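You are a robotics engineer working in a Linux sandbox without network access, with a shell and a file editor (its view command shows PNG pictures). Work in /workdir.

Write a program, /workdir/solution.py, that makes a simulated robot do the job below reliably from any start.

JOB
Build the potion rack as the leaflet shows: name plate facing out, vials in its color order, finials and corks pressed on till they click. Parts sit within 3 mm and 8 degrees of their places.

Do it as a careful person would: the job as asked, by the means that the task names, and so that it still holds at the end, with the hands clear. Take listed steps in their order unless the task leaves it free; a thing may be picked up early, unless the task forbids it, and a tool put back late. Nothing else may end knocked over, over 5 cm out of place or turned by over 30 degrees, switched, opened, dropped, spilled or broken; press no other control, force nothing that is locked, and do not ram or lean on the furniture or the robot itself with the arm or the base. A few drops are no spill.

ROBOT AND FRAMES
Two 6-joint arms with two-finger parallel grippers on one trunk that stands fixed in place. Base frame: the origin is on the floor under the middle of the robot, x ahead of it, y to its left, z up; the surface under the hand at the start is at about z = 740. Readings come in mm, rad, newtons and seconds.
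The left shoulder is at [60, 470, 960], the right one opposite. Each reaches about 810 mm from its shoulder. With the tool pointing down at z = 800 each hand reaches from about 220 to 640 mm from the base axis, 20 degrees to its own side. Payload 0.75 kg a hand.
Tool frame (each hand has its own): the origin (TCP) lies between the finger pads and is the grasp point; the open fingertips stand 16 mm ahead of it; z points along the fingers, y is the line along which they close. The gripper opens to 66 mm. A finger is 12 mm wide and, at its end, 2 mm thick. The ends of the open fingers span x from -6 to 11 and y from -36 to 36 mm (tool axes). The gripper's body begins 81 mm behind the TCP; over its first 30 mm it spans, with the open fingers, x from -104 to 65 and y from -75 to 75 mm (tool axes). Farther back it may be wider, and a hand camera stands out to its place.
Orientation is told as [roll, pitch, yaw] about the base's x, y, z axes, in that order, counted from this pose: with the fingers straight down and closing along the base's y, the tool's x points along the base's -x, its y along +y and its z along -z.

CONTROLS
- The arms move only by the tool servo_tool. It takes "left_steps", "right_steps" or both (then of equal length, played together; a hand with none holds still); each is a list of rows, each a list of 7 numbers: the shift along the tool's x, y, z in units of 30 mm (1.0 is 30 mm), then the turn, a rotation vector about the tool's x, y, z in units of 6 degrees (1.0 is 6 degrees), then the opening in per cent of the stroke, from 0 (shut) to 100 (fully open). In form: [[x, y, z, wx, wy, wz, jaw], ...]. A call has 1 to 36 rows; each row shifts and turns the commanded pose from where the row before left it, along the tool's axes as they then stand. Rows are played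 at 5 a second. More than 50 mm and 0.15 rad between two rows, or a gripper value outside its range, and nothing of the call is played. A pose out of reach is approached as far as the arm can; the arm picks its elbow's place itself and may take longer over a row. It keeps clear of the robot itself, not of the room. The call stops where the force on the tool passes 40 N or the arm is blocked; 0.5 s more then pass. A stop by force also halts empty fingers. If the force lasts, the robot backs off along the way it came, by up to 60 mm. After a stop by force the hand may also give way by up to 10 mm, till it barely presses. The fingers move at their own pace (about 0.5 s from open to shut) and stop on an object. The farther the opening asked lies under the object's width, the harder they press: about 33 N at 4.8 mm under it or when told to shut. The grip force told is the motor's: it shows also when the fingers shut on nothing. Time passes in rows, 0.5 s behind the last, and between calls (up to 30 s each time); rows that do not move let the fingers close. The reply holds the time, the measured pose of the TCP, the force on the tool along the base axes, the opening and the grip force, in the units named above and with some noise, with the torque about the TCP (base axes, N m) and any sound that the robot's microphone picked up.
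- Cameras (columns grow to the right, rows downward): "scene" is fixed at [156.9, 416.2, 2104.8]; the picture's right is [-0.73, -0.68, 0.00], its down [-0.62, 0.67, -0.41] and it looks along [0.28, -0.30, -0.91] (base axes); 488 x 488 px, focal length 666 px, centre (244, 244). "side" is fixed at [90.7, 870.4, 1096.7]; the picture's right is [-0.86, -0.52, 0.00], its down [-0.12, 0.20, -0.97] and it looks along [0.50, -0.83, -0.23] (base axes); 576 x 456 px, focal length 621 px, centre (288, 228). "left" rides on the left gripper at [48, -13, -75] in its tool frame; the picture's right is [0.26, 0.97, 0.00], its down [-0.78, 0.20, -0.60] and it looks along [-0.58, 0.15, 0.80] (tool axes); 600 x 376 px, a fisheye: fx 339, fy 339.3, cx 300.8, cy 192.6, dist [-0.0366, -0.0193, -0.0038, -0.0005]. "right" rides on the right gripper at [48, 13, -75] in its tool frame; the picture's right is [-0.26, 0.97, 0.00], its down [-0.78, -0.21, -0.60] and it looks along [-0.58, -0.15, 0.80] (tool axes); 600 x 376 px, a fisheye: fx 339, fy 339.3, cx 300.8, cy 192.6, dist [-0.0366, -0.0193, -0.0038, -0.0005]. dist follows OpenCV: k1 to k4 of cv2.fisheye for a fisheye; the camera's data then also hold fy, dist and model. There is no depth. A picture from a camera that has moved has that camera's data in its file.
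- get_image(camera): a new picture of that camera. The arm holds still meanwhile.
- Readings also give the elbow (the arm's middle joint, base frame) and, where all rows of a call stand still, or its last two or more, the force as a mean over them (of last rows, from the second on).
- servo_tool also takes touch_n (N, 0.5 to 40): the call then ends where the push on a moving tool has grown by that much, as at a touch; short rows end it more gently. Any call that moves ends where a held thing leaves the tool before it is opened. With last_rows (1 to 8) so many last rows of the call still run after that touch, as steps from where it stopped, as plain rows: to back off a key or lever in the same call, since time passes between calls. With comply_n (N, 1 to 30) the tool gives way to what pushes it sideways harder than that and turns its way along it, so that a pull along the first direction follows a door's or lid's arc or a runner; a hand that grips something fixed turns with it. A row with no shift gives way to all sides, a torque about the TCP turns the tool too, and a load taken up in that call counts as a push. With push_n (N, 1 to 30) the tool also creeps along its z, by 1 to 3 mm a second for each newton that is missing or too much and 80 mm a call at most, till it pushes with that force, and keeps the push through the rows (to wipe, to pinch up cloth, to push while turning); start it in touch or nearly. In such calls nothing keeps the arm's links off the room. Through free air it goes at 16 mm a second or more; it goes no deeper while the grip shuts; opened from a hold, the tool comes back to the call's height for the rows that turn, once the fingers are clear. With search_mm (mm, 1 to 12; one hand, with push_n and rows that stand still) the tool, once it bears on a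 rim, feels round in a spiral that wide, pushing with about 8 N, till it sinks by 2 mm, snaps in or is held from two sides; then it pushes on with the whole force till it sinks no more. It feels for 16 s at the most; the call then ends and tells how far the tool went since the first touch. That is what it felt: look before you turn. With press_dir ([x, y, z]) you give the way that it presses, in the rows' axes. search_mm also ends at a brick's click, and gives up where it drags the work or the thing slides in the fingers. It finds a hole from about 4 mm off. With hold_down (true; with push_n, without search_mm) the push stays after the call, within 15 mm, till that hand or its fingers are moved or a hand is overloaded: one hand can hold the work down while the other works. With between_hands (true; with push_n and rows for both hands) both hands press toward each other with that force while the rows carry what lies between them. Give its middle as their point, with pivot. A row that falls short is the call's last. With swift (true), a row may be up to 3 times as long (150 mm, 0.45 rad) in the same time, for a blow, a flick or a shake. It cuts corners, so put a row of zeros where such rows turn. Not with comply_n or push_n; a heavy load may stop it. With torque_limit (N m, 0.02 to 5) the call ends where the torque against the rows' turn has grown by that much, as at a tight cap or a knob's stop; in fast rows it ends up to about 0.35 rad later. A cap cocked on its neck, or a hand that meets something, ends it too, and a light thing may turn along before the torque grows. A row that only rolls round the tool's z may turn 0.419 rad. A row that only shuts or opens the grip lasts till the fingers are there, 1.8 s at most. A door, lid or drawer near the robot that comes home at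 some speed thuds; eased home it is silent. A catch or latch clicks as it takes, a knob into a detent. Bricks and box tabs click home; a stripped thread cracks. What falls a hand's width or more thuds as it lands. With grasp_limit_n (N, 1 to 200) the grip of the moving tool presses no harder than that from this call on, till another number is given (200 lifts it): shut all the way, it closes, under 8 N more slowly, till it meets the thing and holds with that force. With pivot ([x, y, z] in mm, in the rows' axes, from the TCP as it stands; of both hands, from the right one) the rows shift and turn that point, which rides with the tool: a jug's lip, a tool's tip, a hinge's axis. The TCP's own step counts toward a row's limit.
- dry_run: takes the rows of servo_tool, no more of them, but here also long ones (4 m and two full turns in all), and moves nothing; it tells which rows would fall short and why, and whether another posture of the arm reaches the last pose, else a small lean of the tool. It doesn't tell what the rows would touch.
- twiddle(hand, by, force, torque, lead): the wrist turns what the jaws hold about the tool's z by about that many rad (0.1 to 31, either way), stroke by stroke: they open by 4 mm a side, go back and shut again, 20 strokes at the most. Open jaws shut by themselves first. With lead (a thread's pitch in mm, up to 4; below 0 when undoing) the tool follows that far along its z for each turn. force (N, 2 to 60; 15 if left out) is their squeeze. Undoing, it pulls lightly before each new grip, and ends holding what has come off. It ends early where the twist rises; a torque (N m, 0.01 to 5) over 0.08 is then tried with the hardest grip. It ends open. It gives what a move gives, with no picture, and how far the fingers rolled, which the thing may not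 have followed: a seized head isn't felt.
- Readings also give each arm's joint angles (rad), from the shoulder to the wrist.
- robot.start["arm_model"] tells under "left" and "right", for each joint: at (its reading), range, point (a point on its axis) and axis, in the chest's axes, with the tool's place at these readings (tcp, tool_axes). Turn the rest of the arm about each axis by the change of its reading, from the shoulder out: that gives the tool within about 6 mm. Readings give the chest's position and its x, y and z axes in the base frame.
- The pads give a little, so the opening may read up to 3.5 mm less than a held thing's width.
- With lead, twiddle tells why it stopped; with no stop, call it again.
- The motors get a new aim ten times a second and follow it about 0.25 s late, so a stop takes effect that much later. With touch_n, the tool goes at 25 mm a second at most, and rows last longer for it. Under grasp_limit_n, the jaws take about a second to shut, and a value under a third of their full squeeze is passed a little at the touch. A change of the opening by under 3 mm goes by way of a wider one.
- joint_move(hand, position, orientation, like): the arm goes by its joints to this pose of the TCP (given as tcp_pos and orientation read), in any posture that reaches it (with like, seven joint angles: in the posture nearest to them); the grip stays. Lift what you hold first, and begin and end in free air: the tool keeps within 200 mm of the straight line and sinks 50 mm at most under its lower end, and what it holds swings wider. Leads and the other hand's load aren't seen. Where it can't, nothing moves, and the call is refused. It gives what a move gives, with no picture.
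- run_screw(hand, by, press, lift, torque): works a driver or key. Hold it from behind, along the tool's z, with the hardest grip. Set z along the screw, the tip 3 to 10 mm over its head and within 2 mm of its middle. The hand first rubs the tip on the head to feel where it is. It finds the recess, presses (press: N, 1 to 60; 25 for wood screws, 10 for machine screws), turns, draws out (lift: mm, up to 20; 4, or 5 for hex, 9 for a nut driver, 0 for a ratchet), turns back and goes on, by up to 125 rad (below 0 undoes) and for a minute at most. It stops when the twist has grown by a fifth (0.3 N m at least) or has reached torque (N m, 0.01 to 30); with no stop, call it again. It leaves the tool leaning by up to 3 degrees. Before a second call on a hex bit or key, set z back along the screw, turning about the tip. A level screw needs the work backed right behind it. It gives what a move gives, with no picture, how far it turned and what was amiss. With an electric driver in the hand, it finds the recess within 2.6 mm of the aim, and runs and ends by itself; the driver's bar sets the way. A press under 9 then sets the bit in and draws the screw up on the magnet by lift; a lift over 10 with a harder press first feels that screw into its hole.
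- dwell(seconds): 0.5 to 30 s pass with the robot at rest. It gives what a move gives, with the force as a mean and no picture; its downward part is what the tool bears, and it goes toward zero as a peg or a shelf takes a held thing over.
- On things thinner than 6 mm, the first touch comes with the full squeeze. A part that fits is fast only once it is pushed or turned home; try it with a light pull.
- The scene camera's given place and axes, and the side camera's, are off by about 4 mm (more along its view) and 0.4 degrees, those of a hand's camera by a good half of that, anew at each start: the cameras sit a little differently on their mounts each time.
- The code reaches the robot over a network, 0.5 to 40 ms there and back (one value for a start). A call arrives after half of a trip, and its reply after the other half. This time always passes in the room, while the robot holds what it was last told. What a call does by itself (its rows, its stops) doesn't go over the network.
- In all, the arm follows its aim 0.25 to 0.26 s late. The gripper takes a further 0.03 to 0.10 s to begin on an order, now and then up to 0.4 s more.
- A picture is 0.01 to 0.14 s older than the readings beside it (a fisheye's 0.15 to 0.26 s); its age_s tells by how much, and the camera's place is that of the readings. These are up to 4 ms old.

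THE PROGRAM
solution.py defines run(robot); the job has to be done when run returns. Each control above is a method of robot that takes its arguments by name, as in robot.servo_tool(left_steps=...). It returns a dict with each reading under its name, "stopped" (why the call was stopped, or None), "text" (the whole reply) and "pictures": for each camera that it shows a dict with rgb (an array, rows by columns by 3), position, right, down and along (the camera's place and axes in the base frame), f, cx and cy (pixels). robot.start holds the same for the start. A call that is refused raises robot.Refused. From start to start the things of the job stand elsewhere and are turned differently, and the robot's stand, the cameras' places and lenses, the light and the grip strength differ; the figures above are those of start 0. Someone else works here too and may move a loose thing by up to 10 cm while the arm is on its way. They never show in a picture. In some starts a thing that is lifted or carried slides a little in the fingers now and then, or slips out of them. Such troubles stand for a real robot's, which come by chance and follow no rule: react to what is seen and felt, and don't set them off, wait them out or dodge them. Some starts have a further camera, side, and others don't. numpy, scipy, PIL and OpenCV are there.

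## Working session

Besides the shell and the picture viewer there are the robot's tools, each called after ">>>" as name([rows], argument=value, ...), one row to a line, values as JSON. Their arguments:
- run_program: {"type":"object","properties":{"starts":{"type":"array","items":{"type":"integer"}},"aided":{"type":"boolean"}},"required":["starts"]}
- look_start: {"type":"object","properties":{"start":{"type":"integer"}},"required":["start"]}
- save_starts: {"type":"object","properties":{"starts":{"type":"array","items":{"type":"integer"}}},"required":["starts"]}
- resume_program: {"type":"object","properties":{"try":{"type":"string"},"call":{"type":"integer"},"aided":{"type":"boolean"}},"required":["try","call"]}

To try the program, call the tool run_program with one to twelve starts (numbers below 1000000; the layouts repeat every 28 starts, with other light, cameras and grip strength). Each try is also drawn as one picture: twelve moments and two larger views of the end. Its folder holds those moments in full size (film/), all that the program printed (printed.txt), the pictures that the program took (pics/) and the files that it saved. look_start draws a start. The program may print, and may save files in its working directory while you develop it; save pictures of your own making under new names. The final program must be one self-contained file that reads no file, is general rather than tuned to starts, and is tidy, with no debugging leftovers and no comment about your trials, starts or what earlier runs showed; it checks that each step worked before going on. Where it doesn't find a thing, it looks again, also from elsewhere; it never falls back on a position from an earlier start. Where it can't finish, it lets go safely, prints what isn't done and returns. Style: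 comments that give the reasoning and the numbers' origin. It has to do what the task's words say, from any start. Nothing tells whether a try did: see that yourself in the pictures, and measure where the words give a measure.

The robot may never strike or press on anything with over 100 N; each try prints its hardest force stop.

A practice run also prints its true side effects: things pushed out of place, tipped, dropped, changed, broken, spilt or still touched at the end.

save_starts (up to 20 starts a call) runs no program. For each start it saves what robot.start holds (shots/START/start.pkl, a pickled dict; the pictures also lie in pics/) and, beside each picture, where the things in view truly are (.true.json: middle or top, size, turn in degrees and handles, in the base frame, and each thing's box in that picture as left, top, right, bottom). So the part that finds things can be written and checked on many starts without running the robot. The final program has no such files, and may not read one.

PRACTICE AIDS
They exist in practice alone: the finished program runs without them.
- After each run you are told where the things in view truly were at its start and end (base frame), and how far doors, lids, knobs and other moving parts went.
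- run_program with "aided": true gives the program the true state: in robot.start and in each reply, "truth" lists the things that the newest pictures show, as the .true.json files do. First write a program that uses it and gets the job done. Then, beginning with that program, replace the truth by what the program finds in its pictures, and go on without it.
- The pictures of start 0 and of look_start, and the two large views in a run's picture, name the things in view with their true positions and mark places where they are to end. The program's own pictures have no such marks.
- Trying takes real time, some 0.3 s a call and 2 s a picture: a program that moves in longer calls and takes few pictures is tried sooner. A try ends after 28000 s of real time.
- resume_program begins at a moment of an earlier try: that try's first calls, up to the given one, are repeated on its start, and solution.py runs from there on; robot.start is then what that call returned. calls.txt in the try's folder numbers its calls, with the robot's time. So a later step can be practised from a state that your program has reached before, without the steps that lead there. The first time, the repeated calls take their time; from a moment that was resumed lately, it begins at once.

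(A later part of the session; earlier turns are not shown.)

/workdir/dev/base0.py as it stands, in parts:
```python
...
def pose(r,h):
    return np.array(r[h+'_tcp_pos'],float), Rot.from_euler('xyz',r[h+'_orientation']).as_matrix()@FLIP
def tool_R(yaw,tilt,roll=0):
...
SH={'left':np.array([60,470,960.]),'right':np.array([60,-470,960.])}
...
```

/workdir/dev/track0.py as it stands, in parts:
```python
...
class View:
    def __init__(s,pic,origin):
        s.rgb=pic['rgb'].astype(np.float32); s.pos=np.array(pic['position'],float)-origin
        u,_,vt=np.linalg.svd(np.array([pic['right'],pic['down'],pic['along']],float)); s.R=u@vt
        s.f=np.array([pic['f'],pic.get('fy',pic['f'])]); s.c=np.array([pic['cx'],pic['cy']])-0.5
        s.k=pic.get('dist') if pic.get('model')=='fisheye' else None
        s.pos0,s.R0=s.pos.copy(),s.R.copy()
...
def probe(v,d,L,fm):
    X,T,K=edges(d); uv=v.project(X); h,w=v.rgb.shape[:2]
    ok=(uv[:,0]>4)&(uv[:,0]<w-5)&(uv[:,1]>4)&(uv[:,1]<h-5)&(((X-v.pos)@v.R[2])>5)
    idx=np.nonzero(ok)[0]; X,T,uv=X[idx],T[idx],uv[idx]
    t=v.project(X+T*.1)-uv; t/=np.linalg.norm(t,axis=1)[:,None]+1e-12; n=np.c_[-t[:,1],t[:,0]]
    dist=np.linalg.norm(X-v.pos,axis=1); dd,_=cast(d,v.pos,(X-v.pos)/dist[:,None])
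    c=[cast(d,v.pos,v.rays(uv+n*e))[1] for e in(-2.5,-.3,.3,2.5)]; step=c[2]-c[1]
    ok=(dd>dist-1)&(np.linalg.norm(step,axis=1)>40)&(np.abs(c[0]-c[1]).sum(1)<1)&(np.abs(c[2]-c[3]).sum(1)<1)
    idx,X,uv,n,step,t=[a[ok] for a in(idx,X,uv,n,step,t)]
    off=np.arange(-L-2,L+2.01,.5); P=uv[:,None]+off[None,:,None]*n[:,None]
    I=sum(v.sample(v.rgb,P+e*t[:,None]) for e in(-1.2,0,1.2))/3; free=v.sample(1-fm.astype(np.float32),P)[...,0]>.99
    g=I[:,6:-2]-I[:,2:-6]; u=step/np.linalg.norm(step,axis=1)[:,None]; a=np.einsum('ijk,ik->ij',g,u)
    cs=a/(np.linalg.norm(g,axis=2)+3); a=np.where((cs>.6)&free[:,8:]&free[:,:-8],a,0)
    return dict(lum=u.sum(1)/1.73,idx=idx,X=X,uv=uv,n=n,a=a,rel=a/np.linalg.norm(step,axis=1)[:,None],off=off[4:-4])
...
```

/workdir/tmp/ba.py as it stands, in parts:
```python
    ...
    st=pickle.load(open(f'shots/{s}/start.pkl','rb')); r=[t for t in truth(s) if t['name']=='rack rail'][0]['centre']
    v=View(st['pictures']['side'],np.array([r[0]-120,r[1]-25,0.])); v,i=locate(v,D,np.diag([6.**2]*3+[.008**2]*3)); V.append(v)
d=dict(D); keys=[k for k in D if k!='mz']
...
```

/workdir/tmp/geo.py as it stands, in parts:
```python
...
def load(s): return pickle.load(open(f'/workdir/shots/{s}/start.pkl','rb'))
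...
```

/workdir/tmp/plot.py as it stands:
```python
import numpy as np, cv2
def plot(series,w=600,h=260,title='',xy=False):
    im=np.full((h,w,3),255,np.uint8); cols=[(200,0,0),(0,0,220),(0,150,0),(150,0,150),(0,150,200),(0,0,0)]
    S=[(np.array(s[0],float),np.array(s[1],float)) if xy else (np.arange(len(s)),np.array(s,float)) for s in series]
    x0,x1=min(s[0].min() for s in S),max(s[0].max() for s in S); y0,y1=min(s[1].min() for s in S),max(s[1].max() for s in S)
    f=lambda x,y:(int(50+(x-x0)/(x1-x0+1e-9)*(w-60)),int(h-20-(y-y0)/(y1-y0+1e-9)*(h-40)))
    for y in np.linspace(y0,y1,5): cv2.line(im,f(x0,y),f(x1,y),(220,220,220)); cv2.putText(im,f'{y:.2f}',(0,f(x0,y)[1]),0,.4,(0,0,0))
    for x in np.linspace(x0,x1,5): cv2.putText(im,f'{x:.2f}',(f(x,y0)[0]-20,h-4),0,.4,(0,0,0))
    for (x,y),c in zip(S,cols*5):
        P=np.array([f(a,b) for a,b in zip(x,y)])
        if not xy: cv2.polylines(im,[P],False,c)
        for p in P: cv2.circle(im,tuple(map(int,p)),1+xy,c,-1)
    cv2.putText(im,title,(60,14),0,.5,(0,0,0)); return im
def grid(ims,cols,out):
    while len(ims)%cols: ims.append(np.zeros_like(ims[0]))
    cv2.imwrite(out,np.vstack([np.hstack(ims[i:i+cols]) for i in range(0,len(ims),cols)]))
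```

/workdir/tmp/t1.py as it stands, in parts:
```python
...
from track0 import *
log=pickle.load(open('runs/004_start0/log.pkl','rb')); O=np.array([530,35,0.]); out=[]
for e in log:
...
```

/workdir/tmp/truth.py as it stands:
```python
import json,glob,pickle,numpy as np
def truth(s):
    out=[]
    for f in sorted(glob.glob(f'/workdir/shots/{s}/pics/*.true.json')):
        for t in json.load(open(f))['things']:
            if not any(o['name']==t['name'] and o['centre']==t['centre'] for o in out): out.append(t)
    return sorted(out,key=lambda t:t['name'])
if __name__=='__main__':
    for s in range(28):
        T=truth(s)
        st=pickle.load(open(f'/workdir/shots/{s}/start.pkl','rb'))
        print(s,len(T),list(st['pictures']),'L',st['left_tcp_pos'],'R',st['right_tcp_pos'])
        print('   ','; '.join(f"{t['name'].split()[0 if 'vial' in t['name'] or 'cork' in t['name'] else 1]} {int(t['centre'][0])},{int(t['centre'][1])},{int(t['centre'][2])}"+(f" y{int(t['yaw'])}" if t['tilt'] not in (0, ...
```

View /workdir/tmp/a.png

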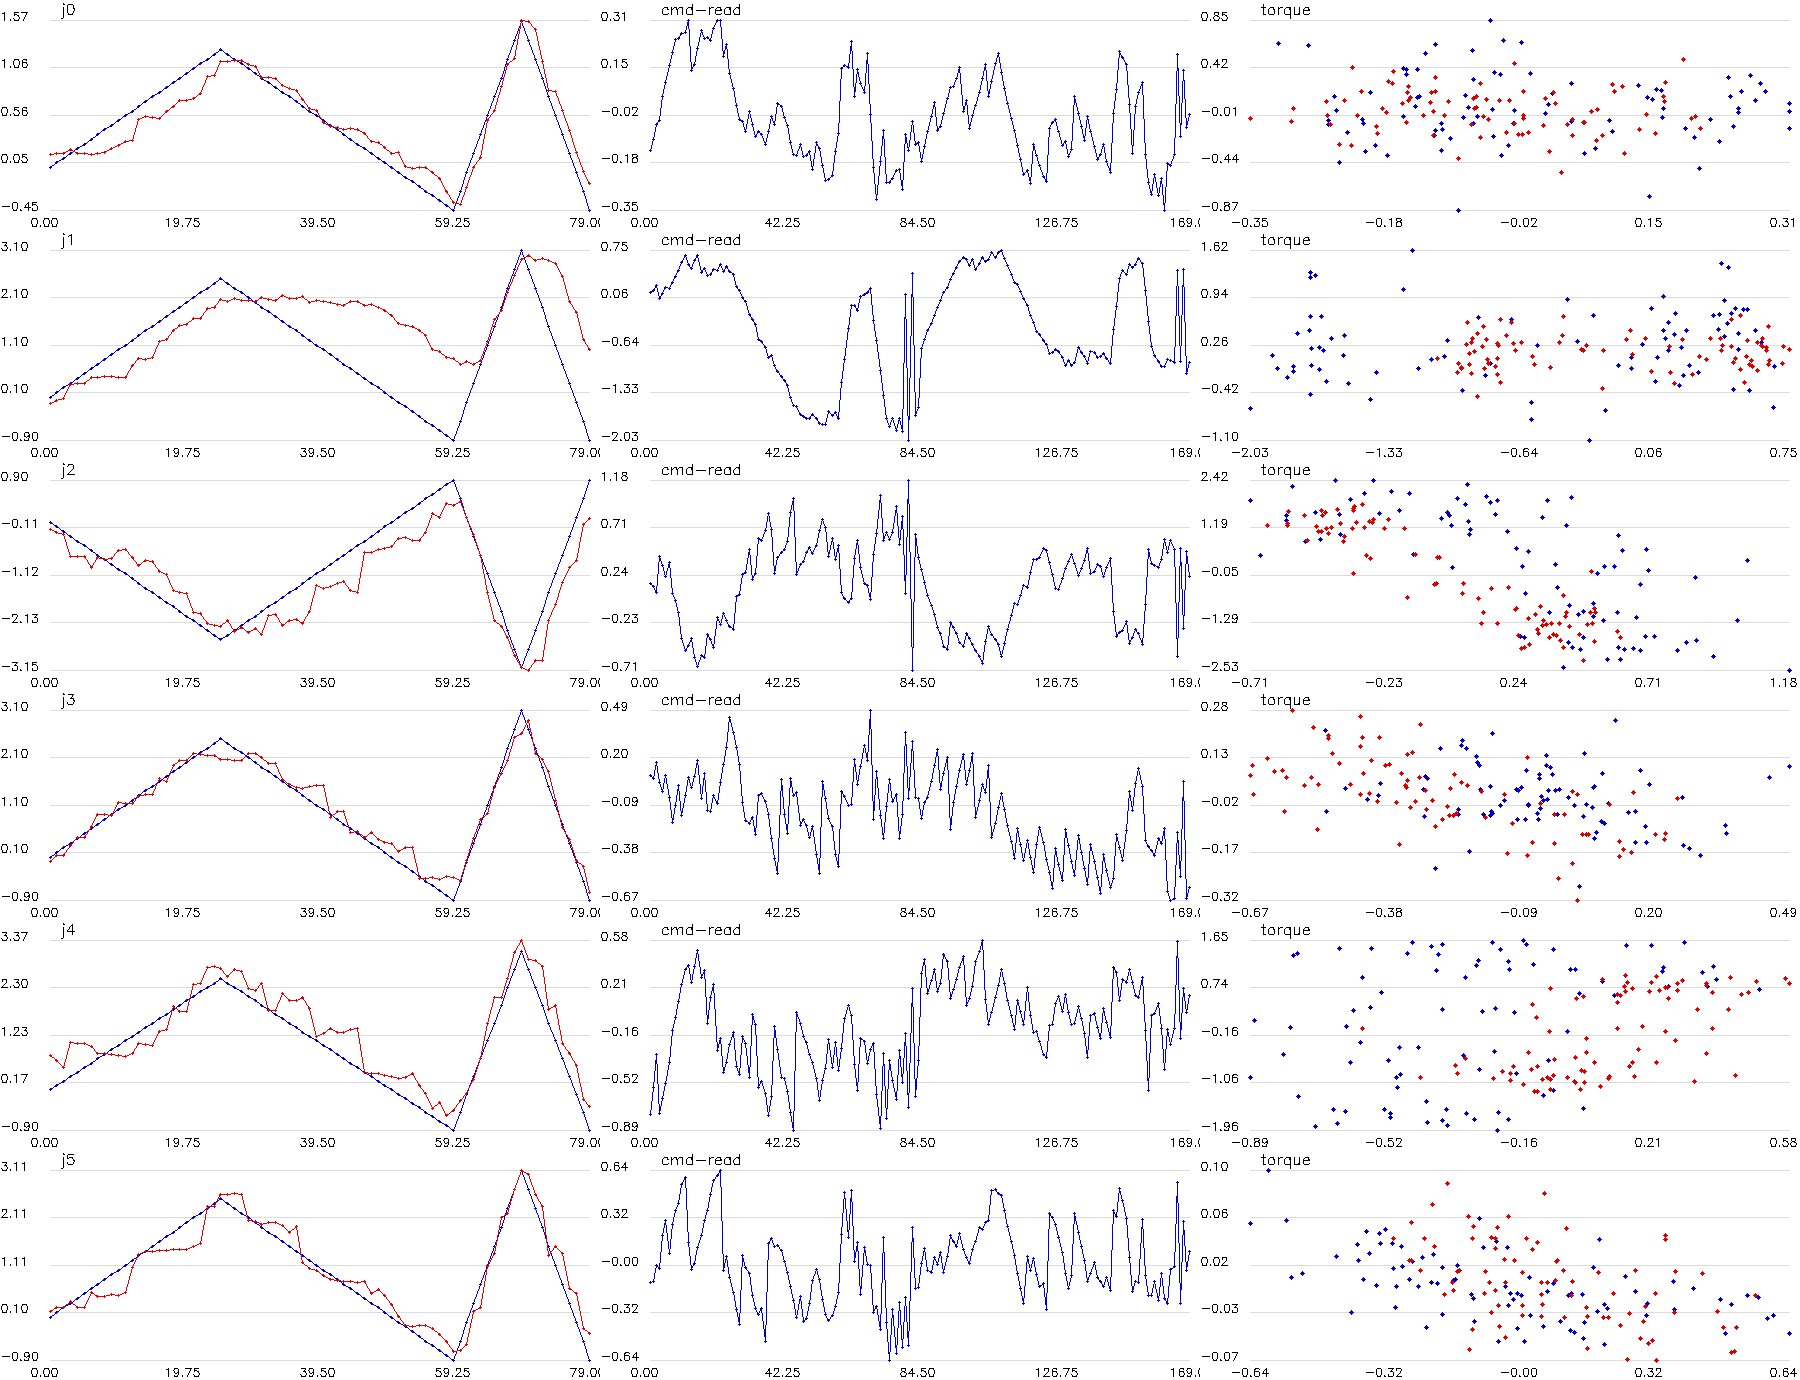

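```bash
cd /workdir
cat > tmp/t5.py <<'E'
import sys,time; sys.path[:0]=['dev','tmp']
from track0 import *; from kin0 import *; from base0 import pose,SH
log=pickle.load(open('runs/004_start0/log.pkl','rb'))
E=[e for e in log if e['tag']=='pic' and e['cam']=='left'][-3:]
ims=[]
for e in E:
    print(e['read']['left_width']); im=e['r']['pictures']['left']['rgb']; im=(255*(im/255.)**.55).astype(np.uint8)[70:376,60:540]
    im=cv2.resize(im,None,fx=2,fy=2,interpolation=cv2.INTER_CUBIC)
    for x in range(100,540,50):
        for y in range(100,376,50): cv2.circle(im,((x-60)*2,(y-70)*2),2,(255,0,0),-1); cv2.putText(im,f'{x},{y}',((x-60)*2,(y-70)*2-3),0,.3,(255,0,0))
    ims.append(im[...,::-1])
E=[e for e in log if e['tag']=='pic' and e['cam']=='side']
im=np.hstack([cv2.resize((255*(E[k]['r']['pictures']['side']['rgb'][0:240,170:430]/255.)**.55).astype(np.uint8),(480,443),interpolation=cv2.INTER_CUBIC) for k in(2,3)])[...,::-1]
ims.append(np.vstack([im,np.zeros((612-443,960,3),np.uint8)]))
cv2.imwrite('tmp/a.png',np.vstack([np.hstack(ims[:2]),np.hstack(ims[2:])]))
E
python3 tmp/t5.py
```

```text
0.0
19.9
66.2
```

View /workdir/tmp/a.png

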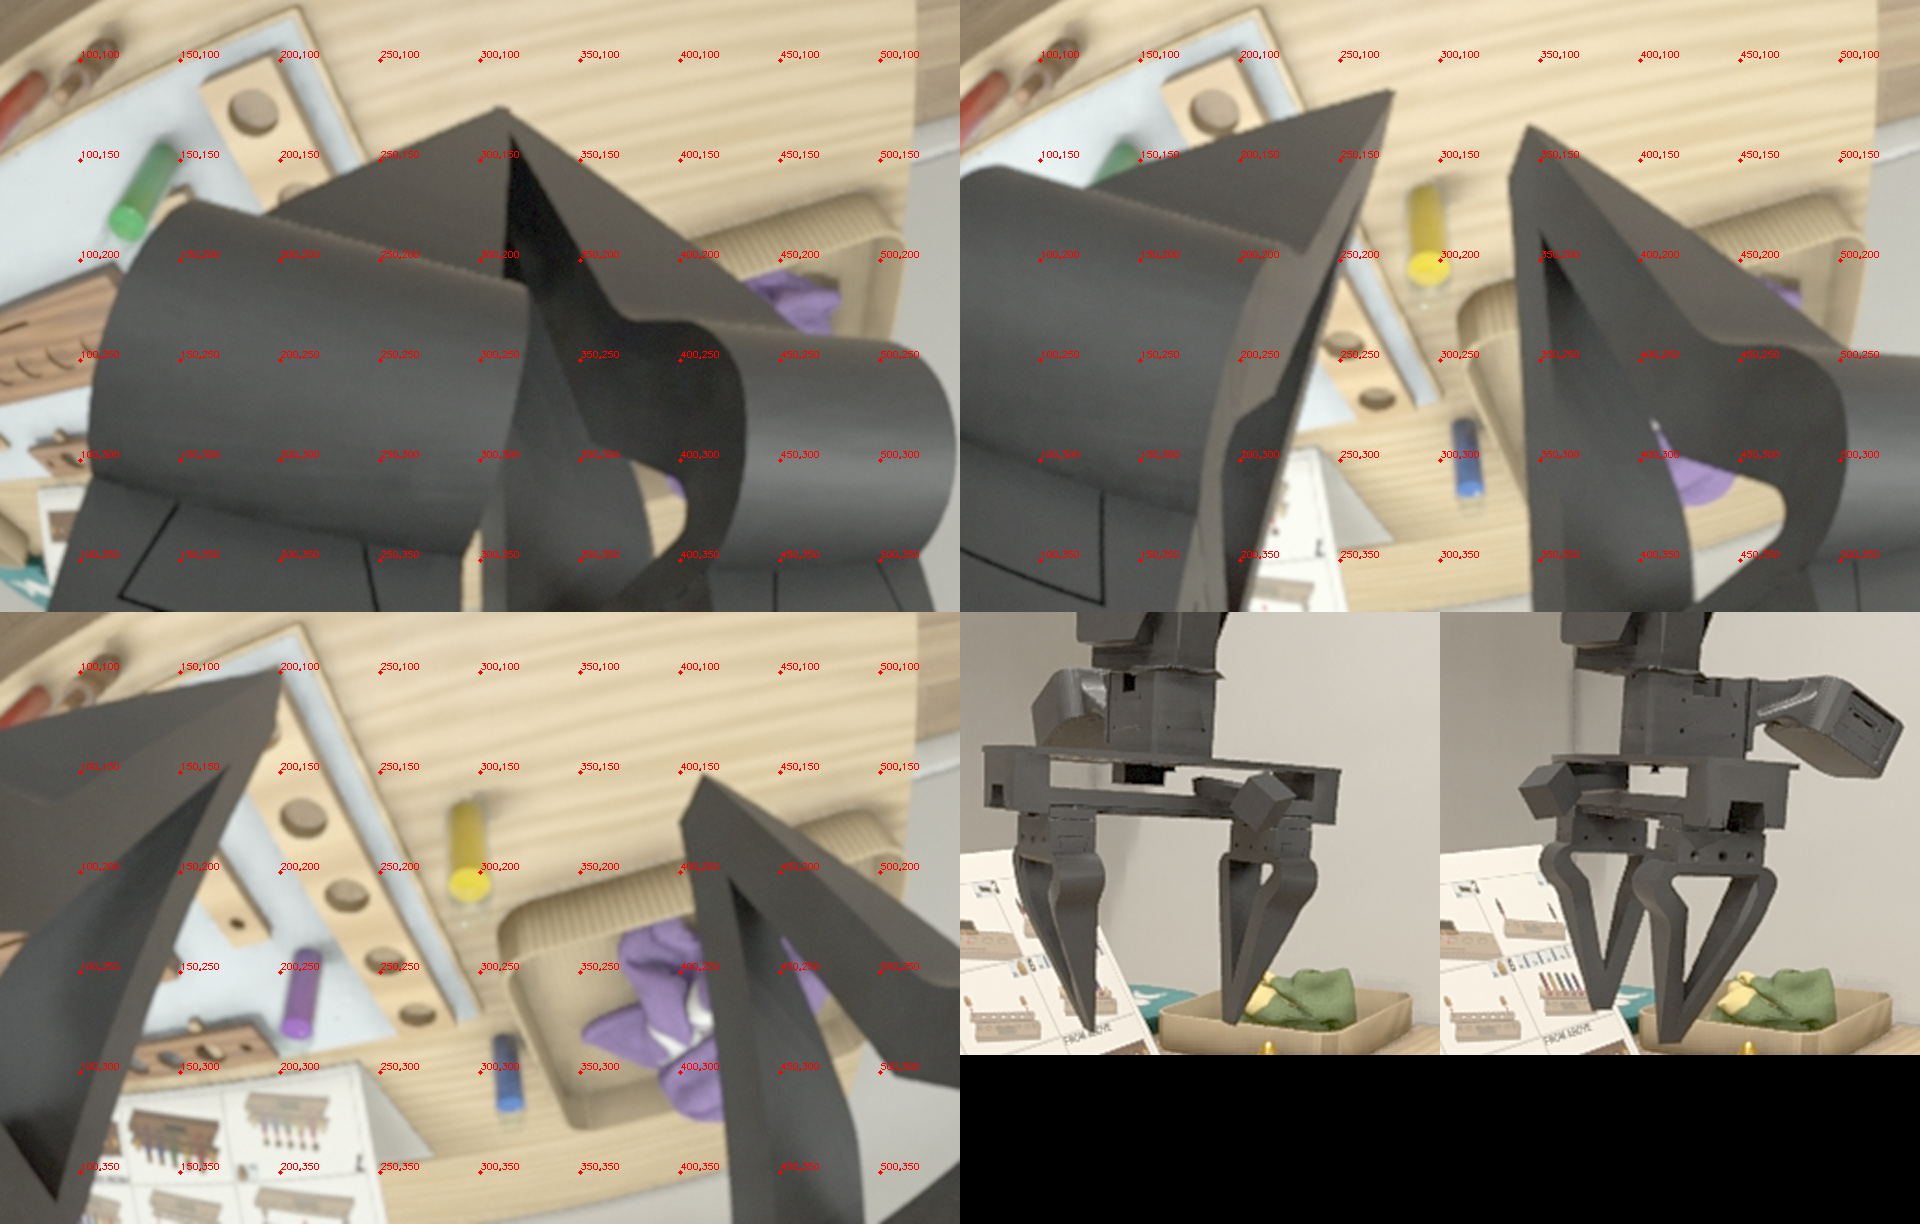

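```bash
cd /workdir; mkdir -p src; cat > src/00_head.py <<'E'
"""Build the potion rack: name plate, posts, rail, finials, vials, corks.

All lengths are mm and all angles rad, unless a name or a comment says degrees.
"World" is the frame of the work board: its origin lies under the middle of the rack base's
row of holes, x points away from the robot, y to its left, and z is the height over the floor.
"""
import copy
import itertools

import cv2
import numpy as np
from scipy.spatial.transform import Rotation

DEG = np.pi / 180
UP = np.array([0.0, 0.0, 1.0])


# ---------------------------------------------------------------------------------------------
# Poses, as 4 x 4 matrices
# ---------------------------------------------------------------------------------------------

def norm(v):
    return np.linalg.norm(v, axis=-1)


def unit(v):
    v = np.asarray(v, float)
    return v / (norm(v)[..., None] + 1e-12)


def angle_between(a, b):
    return float(np.arccos(np.clip(unit(a) @ unit(b), -1, 1)))


def wrap(a):
    return (a + np.pi) % (2 * np.pi) - np.pi


def rot_y(a):
    c, s = np.cos(a), np.sin(a)
    return np.array([[c, 0, s], [0, 1, 0], [-s, 0, c]])


def rot_z(a):
    c, s = np.cos(a), np.sin(a)
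    return np.array([[c, -s, 0], [s, c, 0], [0, 0, 1]])


def rot(vector):
    return cv2.Rodrigues(np.array(vector, float))[0]


def rot_vector(R):
    return Rotation.from_matrix(R).as_rotvec()


def pose(position=(0, 0, 0), R=np.eye(3)):
    T = np.eye(4)
    T[:3, :3], T[:3, 3] = R, position
    return T


def inverse(T):
    return pose(-T[:3, :3].T @ T[:3, 3], T[:3, :3].T)


def apply(T, points):
    return np.asarray(points, float) @ T[:3, :3].T + T[:3, 3]


def shifted(T, by):
    return pose(T[:3, 3] + by, T[:3, :3])


def motion(step, pivot):
    """The rigid motion that turns by step[3:] about the pivot and then shifts by step[:3]."""
    R = rot(step[3:])
    return pose(pivot + step[:3] - R @ pivot, R)


def difference(A, B):
    """Shift and rotation vector that take pose B to pose A."""
    return np.r_[A[:3, 3] - B[:3, 3], rot_vector(A[:3, :3] @ B[:3, :3].T)]


def turn_onto(a, b):
    """The smallest rotation that takes direction a to direction b."""
    axis = np.cross(a, b)
    return rot(unit(axis if norm(axis) > 1e-9 else np.cross(a, (0.3, 0.9, 0.1))) * angle_between(a, b))


def spread(shift, turn):
    """Covariance of a pose from its standard deviations along and about x, y, z."""
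    return np.diag(np.r_[np.broadcast_to(shift, 3), np.broadcast_to(turn, 3)] ** 2 + 1e-10)
E
cat > src/10_shapes.py <<'E'


# ---------------------------------------------------------------------------------------------
# Shapes. Each can be hit by rays, list its edges and tell a point's distance, in its own frame.
# ---------------------------------------------------------------------------------------------

class Block:
    """A box, or a wedge where `top` gives other x and y spans for its upper face.

    holes are (x, y, radius, depth) and slots (x span, y span), both in the upper face.
    """

    def __init__(self, x, y, z, colour, top=None, holes=(), slots=(), edges=True):
        self.colour, self.holes, self.slots, self.z = np.array(colour, float), holes, slots, z
        rings = [np.array([(a[i], b[j], h) for i, j in ((0, 0), (1, 0), (1, 1), (0, 1))], float)
                 for (a, b), h in zip(((x, y), top or (x, y)), z)]
        self.corners = np.vstack(rings)
        low, high = rings
        sides = unit(np.cross(np.roll(low, -1, 0) - low, high - low))
        self.normals = np.vstack([sides, -UP, UP])
        self.levels = np.r_[(sides * low).sum(1), -z[0], z[1]]
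        lines = [(low[i], high[i]) for i in range(4)]
        for sx, sy in slots:
            rings.append(np.array([(sx[i], sy[j], z[1]) for i, j in ((0, 0), (1, 0), (1, 1), (0, 1))], float))
        lines += [(ring[i - 1], ring[i]) for ring in rings for i in range(4)]
        curves = [line_samples(a, b, 4.0) for a, b in lines]
        curves += [circle_samples((hx, hy, z[1]), r, 20 if r > 10 else 14) for hx, hy, r, _ in holes]
        self.samples = np.vstack(curves) if edges else np.zeros((0, 6))

    def edges(self, eye):
        return self.samples

    def hit(self, eye, rays, up):
        slope = rays @ self.normals.T
        t = (self.levels - self.normals @ eye) / np.where(abs(slope) < 1e-9, 1e-9, slope)
        entry = np.where(slope < 0, t, -np.inf)
        face, near = entry.argmax(1), entry.max(1)
        found = (near > 0) & (near < np.where(slope > 0, t, np.inf).min(1))
        light = shade(self.normals @ up)[face]
        at = eye[:2] + np.where(found, near, 0)[:, None] * rays[:, :2]
        drift = rays[:, :2] / np.maximum(-rays[:, 2:], 1e-3)
        for x, y, radius, depth in self.holes:
            inside = (face == 5) & (norm(at - (x, y)) < radius)
            floor = inside & (norm(at + depth * drift - (x, y)) < radius)
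            light = np.where(floor, 0.85 if depth < 4 else 0.5, np.where(inside, 0.4, light))
            if depth >= self.z[1] - self.z[0]:
                found &= ~floor
        for x, y in self.slots:
            inside = (face == 5) & (at[:, 0] > x[0]) & (at[:, 0] < x[1]) & (at[:, 1] > y[0]) & (at[:, 1] < y[1])
            light = np.where(inside, 0.3, light)
        return np.where(found, near, np.inf), light[:, None] * self.colour

    def distance(self, points):
        out = points @ self.normals.T - self.levels
        return norm(np.maximum(out, 0)) + np.minimum(out.max(-1), 0)


class Lathe:
    """A turned solid about z, from its profile of (z, radius) pairs, bottom to top."""

    def __init__(self, profile, colour):
        self.colour = np.array(colour, float)
        self.profile = np.array([(profile[0][0], 0), *profile, (profile[-1][0], 0)], float)
        z, r = self.profile.T
        self.corners = np.array(list(itertools.product((-r.max(), r.max()), (-r.max(), r.max()), (z[0], z[-1]))))
        self.rims = np.vstack([circle_samples((0, 0, h), radius, int(8 + 2 * radius))
                               for h, radius in profile if radius > 1])
        self.z0, self.r0, self.dz, self.dr = z[:-1], r[:-1], np.diff(z), np.diff(r)

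    def edges(self, eye):
        """The rims, and on each cone the two lines along which the line of sight grazes it."""
        curves = [self.rims]
        for z, r, dz, dr in zip(self.z0, self.r0, self.dz, self.dr):
            graze = (r + dr / dz * (eye[2] - z)) / (norm(eye[:2]) + 1e-9) if dz > 0 else 1
            if abs(graze) < 1:
                for a in np.arctan2(eye[1], eye[0]) + np.arccos(graze) * np.array([-1, 1]):
                    out = np.array([np.cos(a), np.sin(a), 0])
                    curves.append(line_samples(out * r + UP * z, out * (r + dr) + UP * (z + dz), 1.5))
        return np.vstack(curves)

    def hit(self, eye, rays, up):
        # Each piece of the profile is taken as a cone: ray and cone meet at the roots of a quadratic.
        dz = np.maximum(self.dz, 1e-3)
        k = self.dr / dz
        radius, growth = self.r0 + k * (eye[2] - self.z0), rays[:, 2:] * k
        a = (rays[:, :2] ** 2).sum(1)[:, None] - growth ** 2
        b = (rays[:, :2] @ eye[:2])[:, None] - radius * growth
        square = b * b - a * (eye[:2] @ eye[:2] - radius ** 2)
        t = (-b - np.sqrt(np.maximum(square, 0))) / np.where(abs(a) < 1e-12, 1e-12, a)
        along = (eye[2] + t * rays[:, 2:] - self.z0) / dz
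        t = np.where((square > 0) & (t > 0) & (along >= 0) & (along <= 1), t, np.inf)
        piece, near = t.argmin(1), t.min(1)
        outward = unit(eye[:2] + np.minimum(near, 1e4)[:, None] * rays[:, :2])
        normals = unit(np.c_[outward, -k[piece]])
        return near, shade(normals @ up)[:, None] * self.colour

    def distance(self, points):
        z, r = points[..., 2:] - self.z0, norm(points[..., :2])[..., None] - self.r0
        along = np.clip((z * self.dz + r * self.dr) / (self.dz ** 2 + self.dr ** 2 + 1e-9), 0, 1)
        gap = np.hypot(z - along * self.dz, r - along * self.dr).min(-1)
        inside = norm(points[..., :2]) < np.interp(points[..., 2], *self.profile.T, left=0, right=0)
        return np.where(inside, -gap, gap)


def shade(upness):
    """The light comes from above: upright faces show a good half of a level face's brightness."""
    return np.clip(0.58 + 0.42 * upness, 0.4, 1)


def line_samples(a, b, pitch):
    """Points along a line, each with its direction."""
    n = max(1, int(norm(b - a) / pitch))
    return np.c_[a + np.outer((np.arange(n) + 0.5) / n, b - a), np.tile(unit(b - a), (n, 1))]


def circle_samples(centre, radius, n):
    a = np.arange(n) * 2 * np.pi / n
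    return np.c_[centre + radius * np.c_[np.cos(a), np.sin(a), 0 * a], -np.sin(a), np.cos(a), 0 * a]


class Thing:
    """Shapes at a pose T. `looks` is what the cameras see of it, where that differs (glass)."""

    def __init__(self, kind, shapes, T=np.eye(4), looks=None):
        self.kind, self.shapes, self.T = kind, shapes, T
        self.looks = shapes if looks is None else looks
        corners = np.vstack([s.corners for s in shapes])
        self.middle = (corners.min(0) + corners.max(0)) / 2
        self.radius = norm(corners - self.middle).max()

    @property
    def centre(self):
        return apply(self.T, self.middle)

    @property
    def axis(self):
        return self.T[:3, 2]

    def at(self, T):
        other = copy.copy(self)
        other.T = T
        return other

    def distance(self, points):
        local = apply(inverse(self.T), points)
        return np.min([s.distance(local) for s in self.shapes], 0)


def trace(things, eye, rays):
    """For each ray: how far it gets, the colour that it meets and the index of that thing."""
    depth, which = np.full(len(rays), np.inf), np.full(len(rays), -1)
    colour = np.tile(np.array(FLOOR, float), (len(rays), 1))
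    for index, thing in enumerate(things):
        towards = thing.centre - eye
        near = np.nonzero(norm(towards - (rays @ towards)[:, None] * rays) < thing.radius)[0]
        for shape in thing.looks if len(near) else ():
            t, c = shape.hit(apply(inverse(thing.T), eye), rays[near] @ thing.T[:3, :3], thing.T[2, :3])
            first = t < depth[near]
            depth[near[first]], colour[near[first]], which[near[first]] = t[first], c[first], index
    return depth, colour, which
E
cat > src/20_kit.py <<'E'


# ---------------------------------------------------------------------------------------------
# The kit. Sizes and colours are measured from pictures of it; colours are RGB, lit from above.
# ---------------------------------------------------------------------------------------------

MAT, TABLE, FLOOR = (190, 203, 205), (195, 162, 108), (130, 100, 70)
WALNUT, PINE, BRASS, CORK, BLACK = (150, 100, 68), (215, 172, 118), (190, 135, 25), (185, 130, 82), (45, 45, 45)
POTIONS = dict(red=(200, 45, 45), yellow=(220, 185, 30), green=(50, 160, 70),
               blue=(45, 95, 200), purple=(135, 65, 180))

TABLE_Z, MAT_Z, BASE_Z = 740.0, 751.0, 769.0
TABLE_EDGE = -204.0
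SEAT_Y = 43.0 * np.array([2, 1, 0, -1, -2])     # the leaflet's order, red to purple, runs left to right
POST_Y = np.array([122.0, -122.0])
SLOT_X = -40.0


def bar(x, y, top, colour, **cuts):
    return Thing('fixture', [Block(x, y, (MAT_Z, top), colour, **cuts)])


TABLE_TOP = Thing('table', [Block((TABLE_EDGE, 600), (-650, 650), (705, TABLE_Z), TABLE, edges=False)])
BOARD = Thing('board', [Block((-153, 163), (-329, 329), (TABLE_Z, MAT_Z - 1), TABLE, edges=False),
                        Block((-150.3, 160.6), (-326.1, 326.1), (MAT_Z - 1, MAT_Z), MAT)])
BASE = bar((-53, 35), (-140, 140), BASE_Z, WALNUT, slots=[((SLOT_X - 2.9, SLOT_X + 2.9), (-40.5, 40.5))],
           holes=[(0, y, 13.7, 3) for y in SEAT_Y] + [(0, y, 5.2, 10) for y in POST_Y])
HOLDERS = [bar((90.3, 150.3), (105.2, 114.8), 761, PINE), bar((90.3, 150.3), (-64.8, -55.2), 761, PINE),
           bar((78.3, 102.2), (-255, -155), 759, PINE),
           bar((-135, 145), (-305.3, -275.3), 758.7, PINE, holes=[(5 + 60 * i, -290.3, 7.7, 4) for i in range(-2, 3)]),
           bar((-140, 150), (268, 312), 767, PINE, holes=[(5 + 60 * i, 290, 14, 13) for i in range(-2, 3)]),
           bar((-85, 25), (195, 225), 764, PINE, holes=[(x, 210, 5.6, 10) for x in (5, -65)])]
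FIXTURES = [TABLE_TOP, BOARD, BASE, *HOLDERS]

RAIL = Thing('rail', [Block((-22, 22), (-140, 140), (0, 8), WALNUT,
                            holes=[(0, y, 13.7, 8) for y in SEAT_Y] + [(0, y, 5.2, 8) for y in POST_Y])],
             pose((120, 25, 761)))
PLATE = Thing('plate', [Block((-2.5, 2.5), (-40, 40), (0, 34), BRASS)], pose((90, -205, 754)))
POST = Thing('post', [Lathe([(0, 4.5), (10, 4.5), (10, 10), (46, 10), (46, 4.5), (66, 4.5)], (120, 75, 48))])
FINIAL = Thing('finial', [Lathe([(0, 10), (8, 12), (18, 10.5), (26, 6.5), (31, 1)], BRASS)])
STOPPER = Thing('cork', [Lathe([(0, 7.5), (12, 7.5), (12, 10.5), (24, 10.5)], CORK)])
VIALS = {name: Thing(name, [Lathe([(0, 13), (88, 13)], MAT)], looks=[Lathe([(2, 11.5), (68, 11.5)], colour)])
         for name, colour in POTIONS.items()}

# A finger tapers from its knuckle to a tip 16 mm ahead of the TCP; y counts outward from its pad.
FINGER = dict(tip=(-6.0, 6.0), tip_thick=2.0, root=(-25.0, 25.0), root_thick=20.0, root_z=-45.0)


def fingers(opening):
    """The two fingers in the tool's frame."""
    def across(side, thick):
        return sorted((side * opening / 2, side * (opening / 2 + thick)))
    f = FINGER
    shapes = []
    for side in (-1, 1):
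        shapes.append(Block(f['root'], across(side, f['root_thick']), (f['root_z'], 16), BLACK,
                            top=(f['tip'], across(side, f['tip_thick']))))
        shapes.append(Block((-29, 31), across(side, 23), (-80, -41), BLACK, edges=False))
    return Thing('fingers', shapes)
E
cat > src/30_vision.py <<'E'


# ---------------------------------------------------------------------------------------------
# Pictures, and fitting known shapes to their edges
# ---------------------------------------------------------------------------------------------

class View:
    """A picture with its lens; T is the camera's pose (x right, y down, z along the view)."""

    def __init__(self, picture, gain=1.0):
        self.rgb = (picture['rgb'] * np.asarray(gain)).astype(np.float32)
        u, _, vt = np.linalg.svd(np.array([picture['right'], picture['down'], picture['along']], float).T)
        self.T = pose(picture['position'], u @ vt)
        self.focal = np.array([picture['f'], picture.get('fy', picture['f'])])
        self.middle = np.array([picture['cx'], picture['cy']]) - 0.5     # to array indices
        self.size = np.array(self.rgb.shape[1::-1])
        self.angles = np.linspace(0, 1.35, 2000)                         # off the axis, past any corner
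        self.radii = np.tan(self.angles)
        if picture.get('model') == 'fisheye':
            self.radii = self.angles * np.polyval([*picture['dist'][::-1], 1], self.angles ** 2)
        self.own = []       # the hand's own fingers and load, which hide things

    @property
    def eye(self):
        return self.T[:3, 3]

    def moved(self, M):
        other = copy.copy(self)
        other.T, other.own = M @ self.T, [t.at(M @ t.T) for t in self.own]
        return other

    def project(self, points):
        c = apply(inverse(self.T), points)
        r = norm(c[..., :2]) + 1e-9
        scale = np.interp(np.arctan2(r, c[..., 2]), self.angles, self.radii) / r
        return c[..., :2] * scale[..., None] * self.focal + self.middle

    def rays(self, pixels):
        m = (pixels - self.middle) / self.focal
        r = norm(m) + 1e-9
        a = np.interp(r, self.radii, self.angles)
        return np.concatenate([m * (np.sin(a) / r)[..., None], np.cos(a)[..., None]], -1) @ self.T[:3, :3].T

    def inside(self, pixels, border=3):
        return ((pixels > border) & (pixels < self.size - 1 - border)).all(-1)

    def sample(self, pixels, image=None):
        flat = pixels.reshape(len(pixels), -1, 2).astype(np.float32)
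        out = cv2.remap(self.rgb if image is None else image, flat, None, cv2.INTER_LINEAR,
                        borderMode=cv2.BORDER_REPLICATE)
        return out.reshape(*pixels.shape[:-1], -1)


def probe(view, movers, scenery, pivot, reach):
    """Look across each visible edge of the movers for the change of colour that belongs there.

    Returns for each edge point: how it moves (px) with the movers' shift and turn, and how well
    the picture fits (about 1 for a full edge) at every half pixel up to `reach` to both sides.
    """
    samples = []
    for thing in movers:
        for shape in thing.looks:
            s = shape.edges(apply(inverse(thing.T), view.eye))
            samples.append(np.c_[apply(thing.T, s[:, :3]), s[:, 3:] @ thing.T[:3, :3].T])
    samples = np.vstack(samples)
    samples = samples[view.inside(view.project(samples[:, :3]))]
    things = [*movers, *scenery, *view.own]
    sight = samples[:, :3] - view.eye
    samples = samples[trace(things, view.eye, unit(sight))[0] > norm(sight) - 2]
    points, pixels = samples[:, :3], view.project(samples[:, :3])
    # Samples that crowd into the same two pixels would count the same evidence again.
    first = np.unique(np.rint(pixels / 2) @ (1, 1000), return_index=True)[1]
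    points, pixels = points[first], pixels[first]
    along = unit(view.project(points + 0.1 * samples[first, 3:]) - pixels)
    across = np.c_[-along[:, 1], along[:, 0]]
    sides = pixels + np.array([-2.2, -0.3, 0.3, 2.2])[:, None, None] * across
    colours = trace(things, view.eye, view.rays(sides.reshape(-1, 2)))[1].reshape(4, -1, 3)
    step = colours[2] - colours[1]
    # Keep edges that are strong and stand alone: the lens blurs two within 2 px into one.
    keep = (norm(step) > 25) & (np.maximum(norm(colours[0] - colours[1]), norm(colours[2] - colours[3]))
                                < 0.4 * norm(step))
    points, pixels, along, across, step = (a[keep] for a in (points, pixels, along, across, step))
    offsets = np.arange(-reach - 1, reach + 1.1, 0.5)
    if not keep.any():
        return np.zeros((0, 6)), np.zeros((0, len(offsets) - 4)), np.zeros(0), pixels
    path = pixels[:, None] + offsets[:, None] * across[:, None]
    seen = sum(view.sample(path + side * along[:, None]) for side in (-1.2, 0, 1.2)) / 3
    change = seen[:, 4:] - seen[:, :-4]
    match = np.einsum('ijk,ik->ij', change, unit(step))
    match *= np.clip((match / (norm(change) + 2) - 0.4) * 5, 0, 1) * view.inside(path[:, 2:-2], 1)
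    # The blur leaves about half of a step within 2 px; shadows dim both sides alike.
    light = np.clip(seen.mean((1, 2)) / colours[1:3, keep].mean((0, 2)), 0.4, 1)
    match /= (0.5 * np.minimum(norm(step), 110) * light)[:, None]
    gradient = np.stack([((view.project(points + 0.05 * e) - pixels) * across).sum(1) / 0.05 for e in np.eye(3)], 1)
    # Edges show 0.18 px inside their darker side.
    bias = -0.18 * np.sign(step.sum(1))
    return np.c_[gradient, np.cross(points - pivot, gradient)], match, bias, pixels


class Fit:
    """The motion of the movers that best explains the edges in the views.

    cov is how far they may be off, as shift and turn about the pivot. Afterwards M is the motion,
    share the part of the edge points that were found, and info what the edges tell of the pose.
    """

    def __init__(self, views, movers, scenery, pivot, cov):
        self.views, self.movers, self.scenery, self.pivot = views, movers, scenery, np.asarray(pivot, float)
        self.cov, self.prior = cov, np.linalg.inv(cov)
        self.step, self.info, self.share, self.count = np.zeros(6), np.zeros((6, 6)), 0.0, 0
        slopes = self.look(1)[0]
        if len(slopes) < 6:
            return
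        doubt = np.percentile(np.sqrt(((slopes @ cov) * slopes).sum(1)), 80)
        reach = 2.5 * doubt
        while reach > 4:
            self.search(int(min(reach, 70)) + 2, reach / (2.5 * doubt))
            reach = min(reach, 70) / 3
        for window in (2.0, 1.2, 1.0):
            self.refine(window)

    @property
    def M(self):
        return motion(self.step, self.pivot)

    def look(self, reach):
        moved = [t.at(self.M @ t.T) for t in self.movers]
        found = [probe(v, moved, self.scenery, self.pivot + self.step[:3], reach) for v in self.views]
        return [np.concatenate(column) for column in zip(*found)]

    def search(self, reach, scale):
        """A random search that narrows round its best poses, on ever less blurred matches."""
        slopes, match = self.look(reach)[:2]
        if len(slopes) < 6:
            return
        rng = np.random.default_rng(0)
        some = rng.permutation(len(slopes))[:350]
        slopes, match = slopes[some].astype(np.float32), np.minimum(match[some], 0.7).astype(np.float32)
        root = np.linalg.cholesky(self.cov).T * scale
        trials = np.vstack([np.zeros(6), rng.standard_normal((int(60 * reach), 6)) @ root])
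        for blur in np.maximum(reach / np.array([5, 8, 13, 20]), 1):
            soft = cv2.GaussianBlur(cv2.dilate(match, np.ones((1, int(blur) | 1), np.uint8)), (0, 1), blur)
            soft[:, [0, -1]] = 0
            index = np.clip(2 * (trials.astype(np.float32) @ slopes.T + reach) + 0.5, 0, soft.shape[1] - 1)
            total = trials + self.step
            score = (soft[np.arange(len(soft)), index.astype(int)].sum(1)
                     - 0.002 * len(soft) * ((total @ self.prior) * total).sum(1))
            best = trials[np.argsort(-score)[:30]]
            noise = rng.standard_normal((600, 30)) @ (best - best.mean(0)) / 9 + rng.standard_normal((600, 6)) @ root / 20
            trials = np.vstack([best, best[rng.integers(0, 30, 600)] + noise])
        self.step = self.step + trials[0]

    def refine(self, window):
        """Least squares on the nearest strong edge of each point, with strays weighted down."""
        slopes, match, bias, self.pixels = self.look(5)
        if len(slopes) < 6:
            self.share = self.count = 0
            return
        offsets = np.arange(-4.5, 4.6, 0.5)
        left, mid, right = match[:, :-2], match[:, 1:-1], match[:, 2:]
        peaks = np.where((mid >= left) & (mid > right) & (mid > 0.15), np.minimum(mid, 1), 0)
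        i, j = np.arange(len(mid)), (peaks * np.exp(-0.5 * (offsets / (1.5 * window)) ** 2)).argmax(1)
        bend = np.minimum(left[i, j] - 2 * mid[i, j] + right[i, j], -1e-6)
        gap = offsets[j] + np.clip(0.25 * (left[i, j] - right[i, j]) / bend, -0.5, 0.5) - bias
        change = np.zeros(6)
        for _ in range(6):
            # Neighbouring points err alike, so each counts as if it were good to 1 px only.
            weight = np.minimum(2 * peaks[i, j], 1) / (1 + ((gap - slopes @ change) / window) ** 2) ** 2
            self.info = slopes.T @ (weight[:, None] * slopes)
            change = np.linalg.solve(self.info + self.prior, slopes.T @ (weight * gap) - self.prior @ self.step)
        self.step = self.step + change
        self.found = (peaks[i, j] > 0) & (abs(gap - slopes @ change) < 1.2)
        self.count, self.share = int(self.found.sum()), float(self.found.mean())
E
cat > tmp/lib.py <<'E'
import glob,pickle,sys,time,json
for _f in sorted(glob.glob('/workdir/src/*.py')): exec(compile(open(_f).read(),_f,'exec'))
np.set_printoptions(precision=2,suppress=True,linewidth=200)
sys.path.append('/workdir/tmp')
from plot import plot,grid
from truth import truth
def start(s): return pickle.load(open(f'/workdir/shots/{s}/start.pkl','rb'))
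def origin(s): r=[t for t in truth(s%28) if t['name']=='rack rail'][0]['centre']; return np.array([r[0]-120,r[1]-25,0.])
def read_pose(r,h): return pose(r[h+'_tcp_pos'],Rotation.from_euler('xyz',r[h+'_orientation']).as_matrix()@np.diag([-1.,1,-1]))
def draw(v,fits=(),sc=1,box=None,gamma=1,text=None):
    x0,y0,x1,y1=box or (0,0,*v.size)
    M=np.array([[sc,0,(0.5-x0)*sc-.5],[0,sc,(0.5-y0)*sc-.5]],np.float32)
    im=cv2.warpAffine((255*(np.clip(v.rgb,0,255)/255)**gamma).astype(np.uint8),M,(int((x1-x0)*sc),int((y1-y0)*sc)),flags=cv2.INTER_CUBIC)
    for f in fits:
        if hasattr(f,'found'):
            for q,g in zip(f.pixels,f.found): cv2.circle(im,tuple(np.rint((q+.5-(x0,y0))*sc-.5).astype(int)),1,(0,255,0) if g else(255,0,0),-1)
    if text: cv2.putText(im,text,(3,14),0,.45,(0,0,0),3);cv2.putText(im,text,(3,14),0,.45,(255,255,0))
    return im[...,::-1].copy()
E
cat > tmp/fing.py <<'E'
exec(open('/workdir/tmp/lib.py').read())
V=[]
for s in range(0,28,2):
    st=start(s)
    for h in('left','right'):
        v=View(st['pictures'][h]); V.append([v.moved(inverse(read_pose(st,h))),st[h+'_width']])
log=pickle.load(open('runs/004_start0/log.pkl','rb'))
for e in [e for e in log if e['tag']=='pic' and e['cam']=='left'][-3:]:
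    V.append([View(e['r']['pictures']['left']).moved(inverse(read_pose(e['read'],'left'))),e['read']['left_width']])
FLOOR=(170,160,140)
def setp(x): FINGER.update(tip=(x[0],x[1]),tip_thick=x[2],root=(x[3],x[4]),root_thick=x[5]); global GAP; GAP=x[6]
x=np.array([-6,6,2,-25,25,20,0.])
C=spread(2.,.005)
for it in range(8):
    setp(x); A=np.eye(7)*.02; b=np.zeros(7); F=[]
    for v,w in V:
        setp(x); f=Fit([v],[fingers(w+GAP)],[],v.eye,C*(4 if it<3 else 1)); F.append(f)
        # numeric: effect of each parameter on fitted pose & residual
        def samples(x): setp(x); t=fingers(w+GAP); return t,np.vstack([s.corners for s in t.shapes[::2]])
        t,c0=samples(x); sl,m,bias,px=probe(v,[t.at(f.M)],[],v.eye,8)
        S=np.vstack([s.samples for s in t.shapes]); P=apply(f.M,S[:,:3]); idx=norm(v.project(P)[None]-px[:,None]).argmin(1); P0=S[idx,:3]
        off=np.arange(-8,8.1,.5); j=(np.minimum(m,1.5)*np.exp(-.5*(off/5)**2)).argmax(1); gap=off[j]-bias; wt=(m[np.arange(len(m)),j]>.3)/(1+(gap/max(1,4-it*.6))**2)**2
        Jd=[]
        for k in range(7):
            t2,c1=samples(x+np.eye(7)[k]*.01); d=np.zeros_like(P0)
            for side in(0,1):
                cc=c0[8*side:8*side+8]; dc=(c1-c0)[8*side:8*side+8]/.01; sel=(P0[:,1]>0)==bool(side)
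                a=(P0[sel,2]-cc[0,2])/(cc[4,2]-cc[0,2]); L=cc[None,:4]*(1-a[:,None,None])+cc[None,4:]*a[:,None,None]; DL=dc[None,:4]*(1-a[:,None,None])+dc[None,4:]*a[:,None,None]
                u=((P0[sel,0]-L[:,0,0])/(L[:,1,0]-L[:,0,0]))[:,None]; vv=((P0[sel,1]-L[:,0,1])/(L[:,3,1]-L[:,0,1]))[:,None]
                d[sel]=(DL[:,0]*(1-u)+DL[:,1]*u)*(1-vv)+(DL[:,3]*(1-u)+DL[:,2]*u)*vv
            Jd.append((sl[:,:3]*d).sum(1))
        G=np.c_[sl,np.array(Jd).T]; H=G.T@(wt[:,None]*G); g=G.T@(wt*gap); Ci=np.linalg.inv(C)*4; Hi=np.linalg.inv(H[:6,:6]+Ci)
        A+=H[6:,6:]-H[6:,:6]@Hi@H[:6,6:]; b+=g[6:]-H[6:,:6]@Hi@(g[:6]-Ci@f.step)
    x=x+np.linalg.solve(A,b); print(x,np.mean([f.share for f in F]),np.mean([f.step[:3] for f in F],0),np.std([f.step[:3] for f in F],0))
print(np.array([f.step for f in F])[[0,1,-3,-2,-1]])
grid([draw(V[k][0],[F[k]],1.3,gamma=.6) for k in(0,3,-2,-3)],2,'tmp/a.png')
E
OMP_NUM_THREADS=1 python3 tmp/fing.py
```

```text
[ -3.83   7.92   1.52 -23.16  25.45  16.69   0.17] 0.3138763971940116 [ 1.26  0.12 -1.14] [2.59 1.7  4.38]
[ -2.26   7.98   1.82 -22.88  23.01  20.26   1.06] 0.5129758080768689 [-0.52  0.12 -4.2 ] [2.11 1.65 3.59]
[ -1.1    8.26   1.99 -22.06  22.05  22.85   0.29] 0.5682637932681841 [-0.62  0.48  0.09] [2.3  1.56 2.95]
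[ -0.76   8.32   1.98 -21.6   21.61  24.28  -0.2 ] 0.5856688601595224 [-0.28  0.38  0.54] [2.05 1.35 1.9 ]
[ -0.61   8.35   2.   -21.33  21.37  25.12  -0.37] 0.5874670823737036 [-0.06  0.33  0.11] [2.09 1.31 1.88]
[ -0.59   8.37   2.02 -21.24  21.16  25.87  -0.43] 0.5892535245676164 [ 0.01  0.33 -0.07] [2.1  1.29 1.88]
[ -0.59   8.37   2.02 -21.11  21.06  26.24  -0.47] 0.5933403545457876 [ 0.01  0.36 -0.13] [2.16 1.29 1.91]
[ -0.59   8.38   2.04 -20.95  20.97  26.58  -0.49] 0.5927868160890233 [ 0.03  0.33 -0.16] [2.12 1.32 1.89]
[[-0.88  1.86 -0.49  0.    0.   -0.  ]
 [ 3.43  2.08 -0.98 -0.    0.   -0.  ]
 [-0.62  1.96 -0.53 -0.   -0.   -0.  ]
 [ 0.53  1.52 -2.07 -0.   -0.   -0.  ]
 [ 0.07  1.53 -1.44 -0.   -0.   -0.  ]]
```

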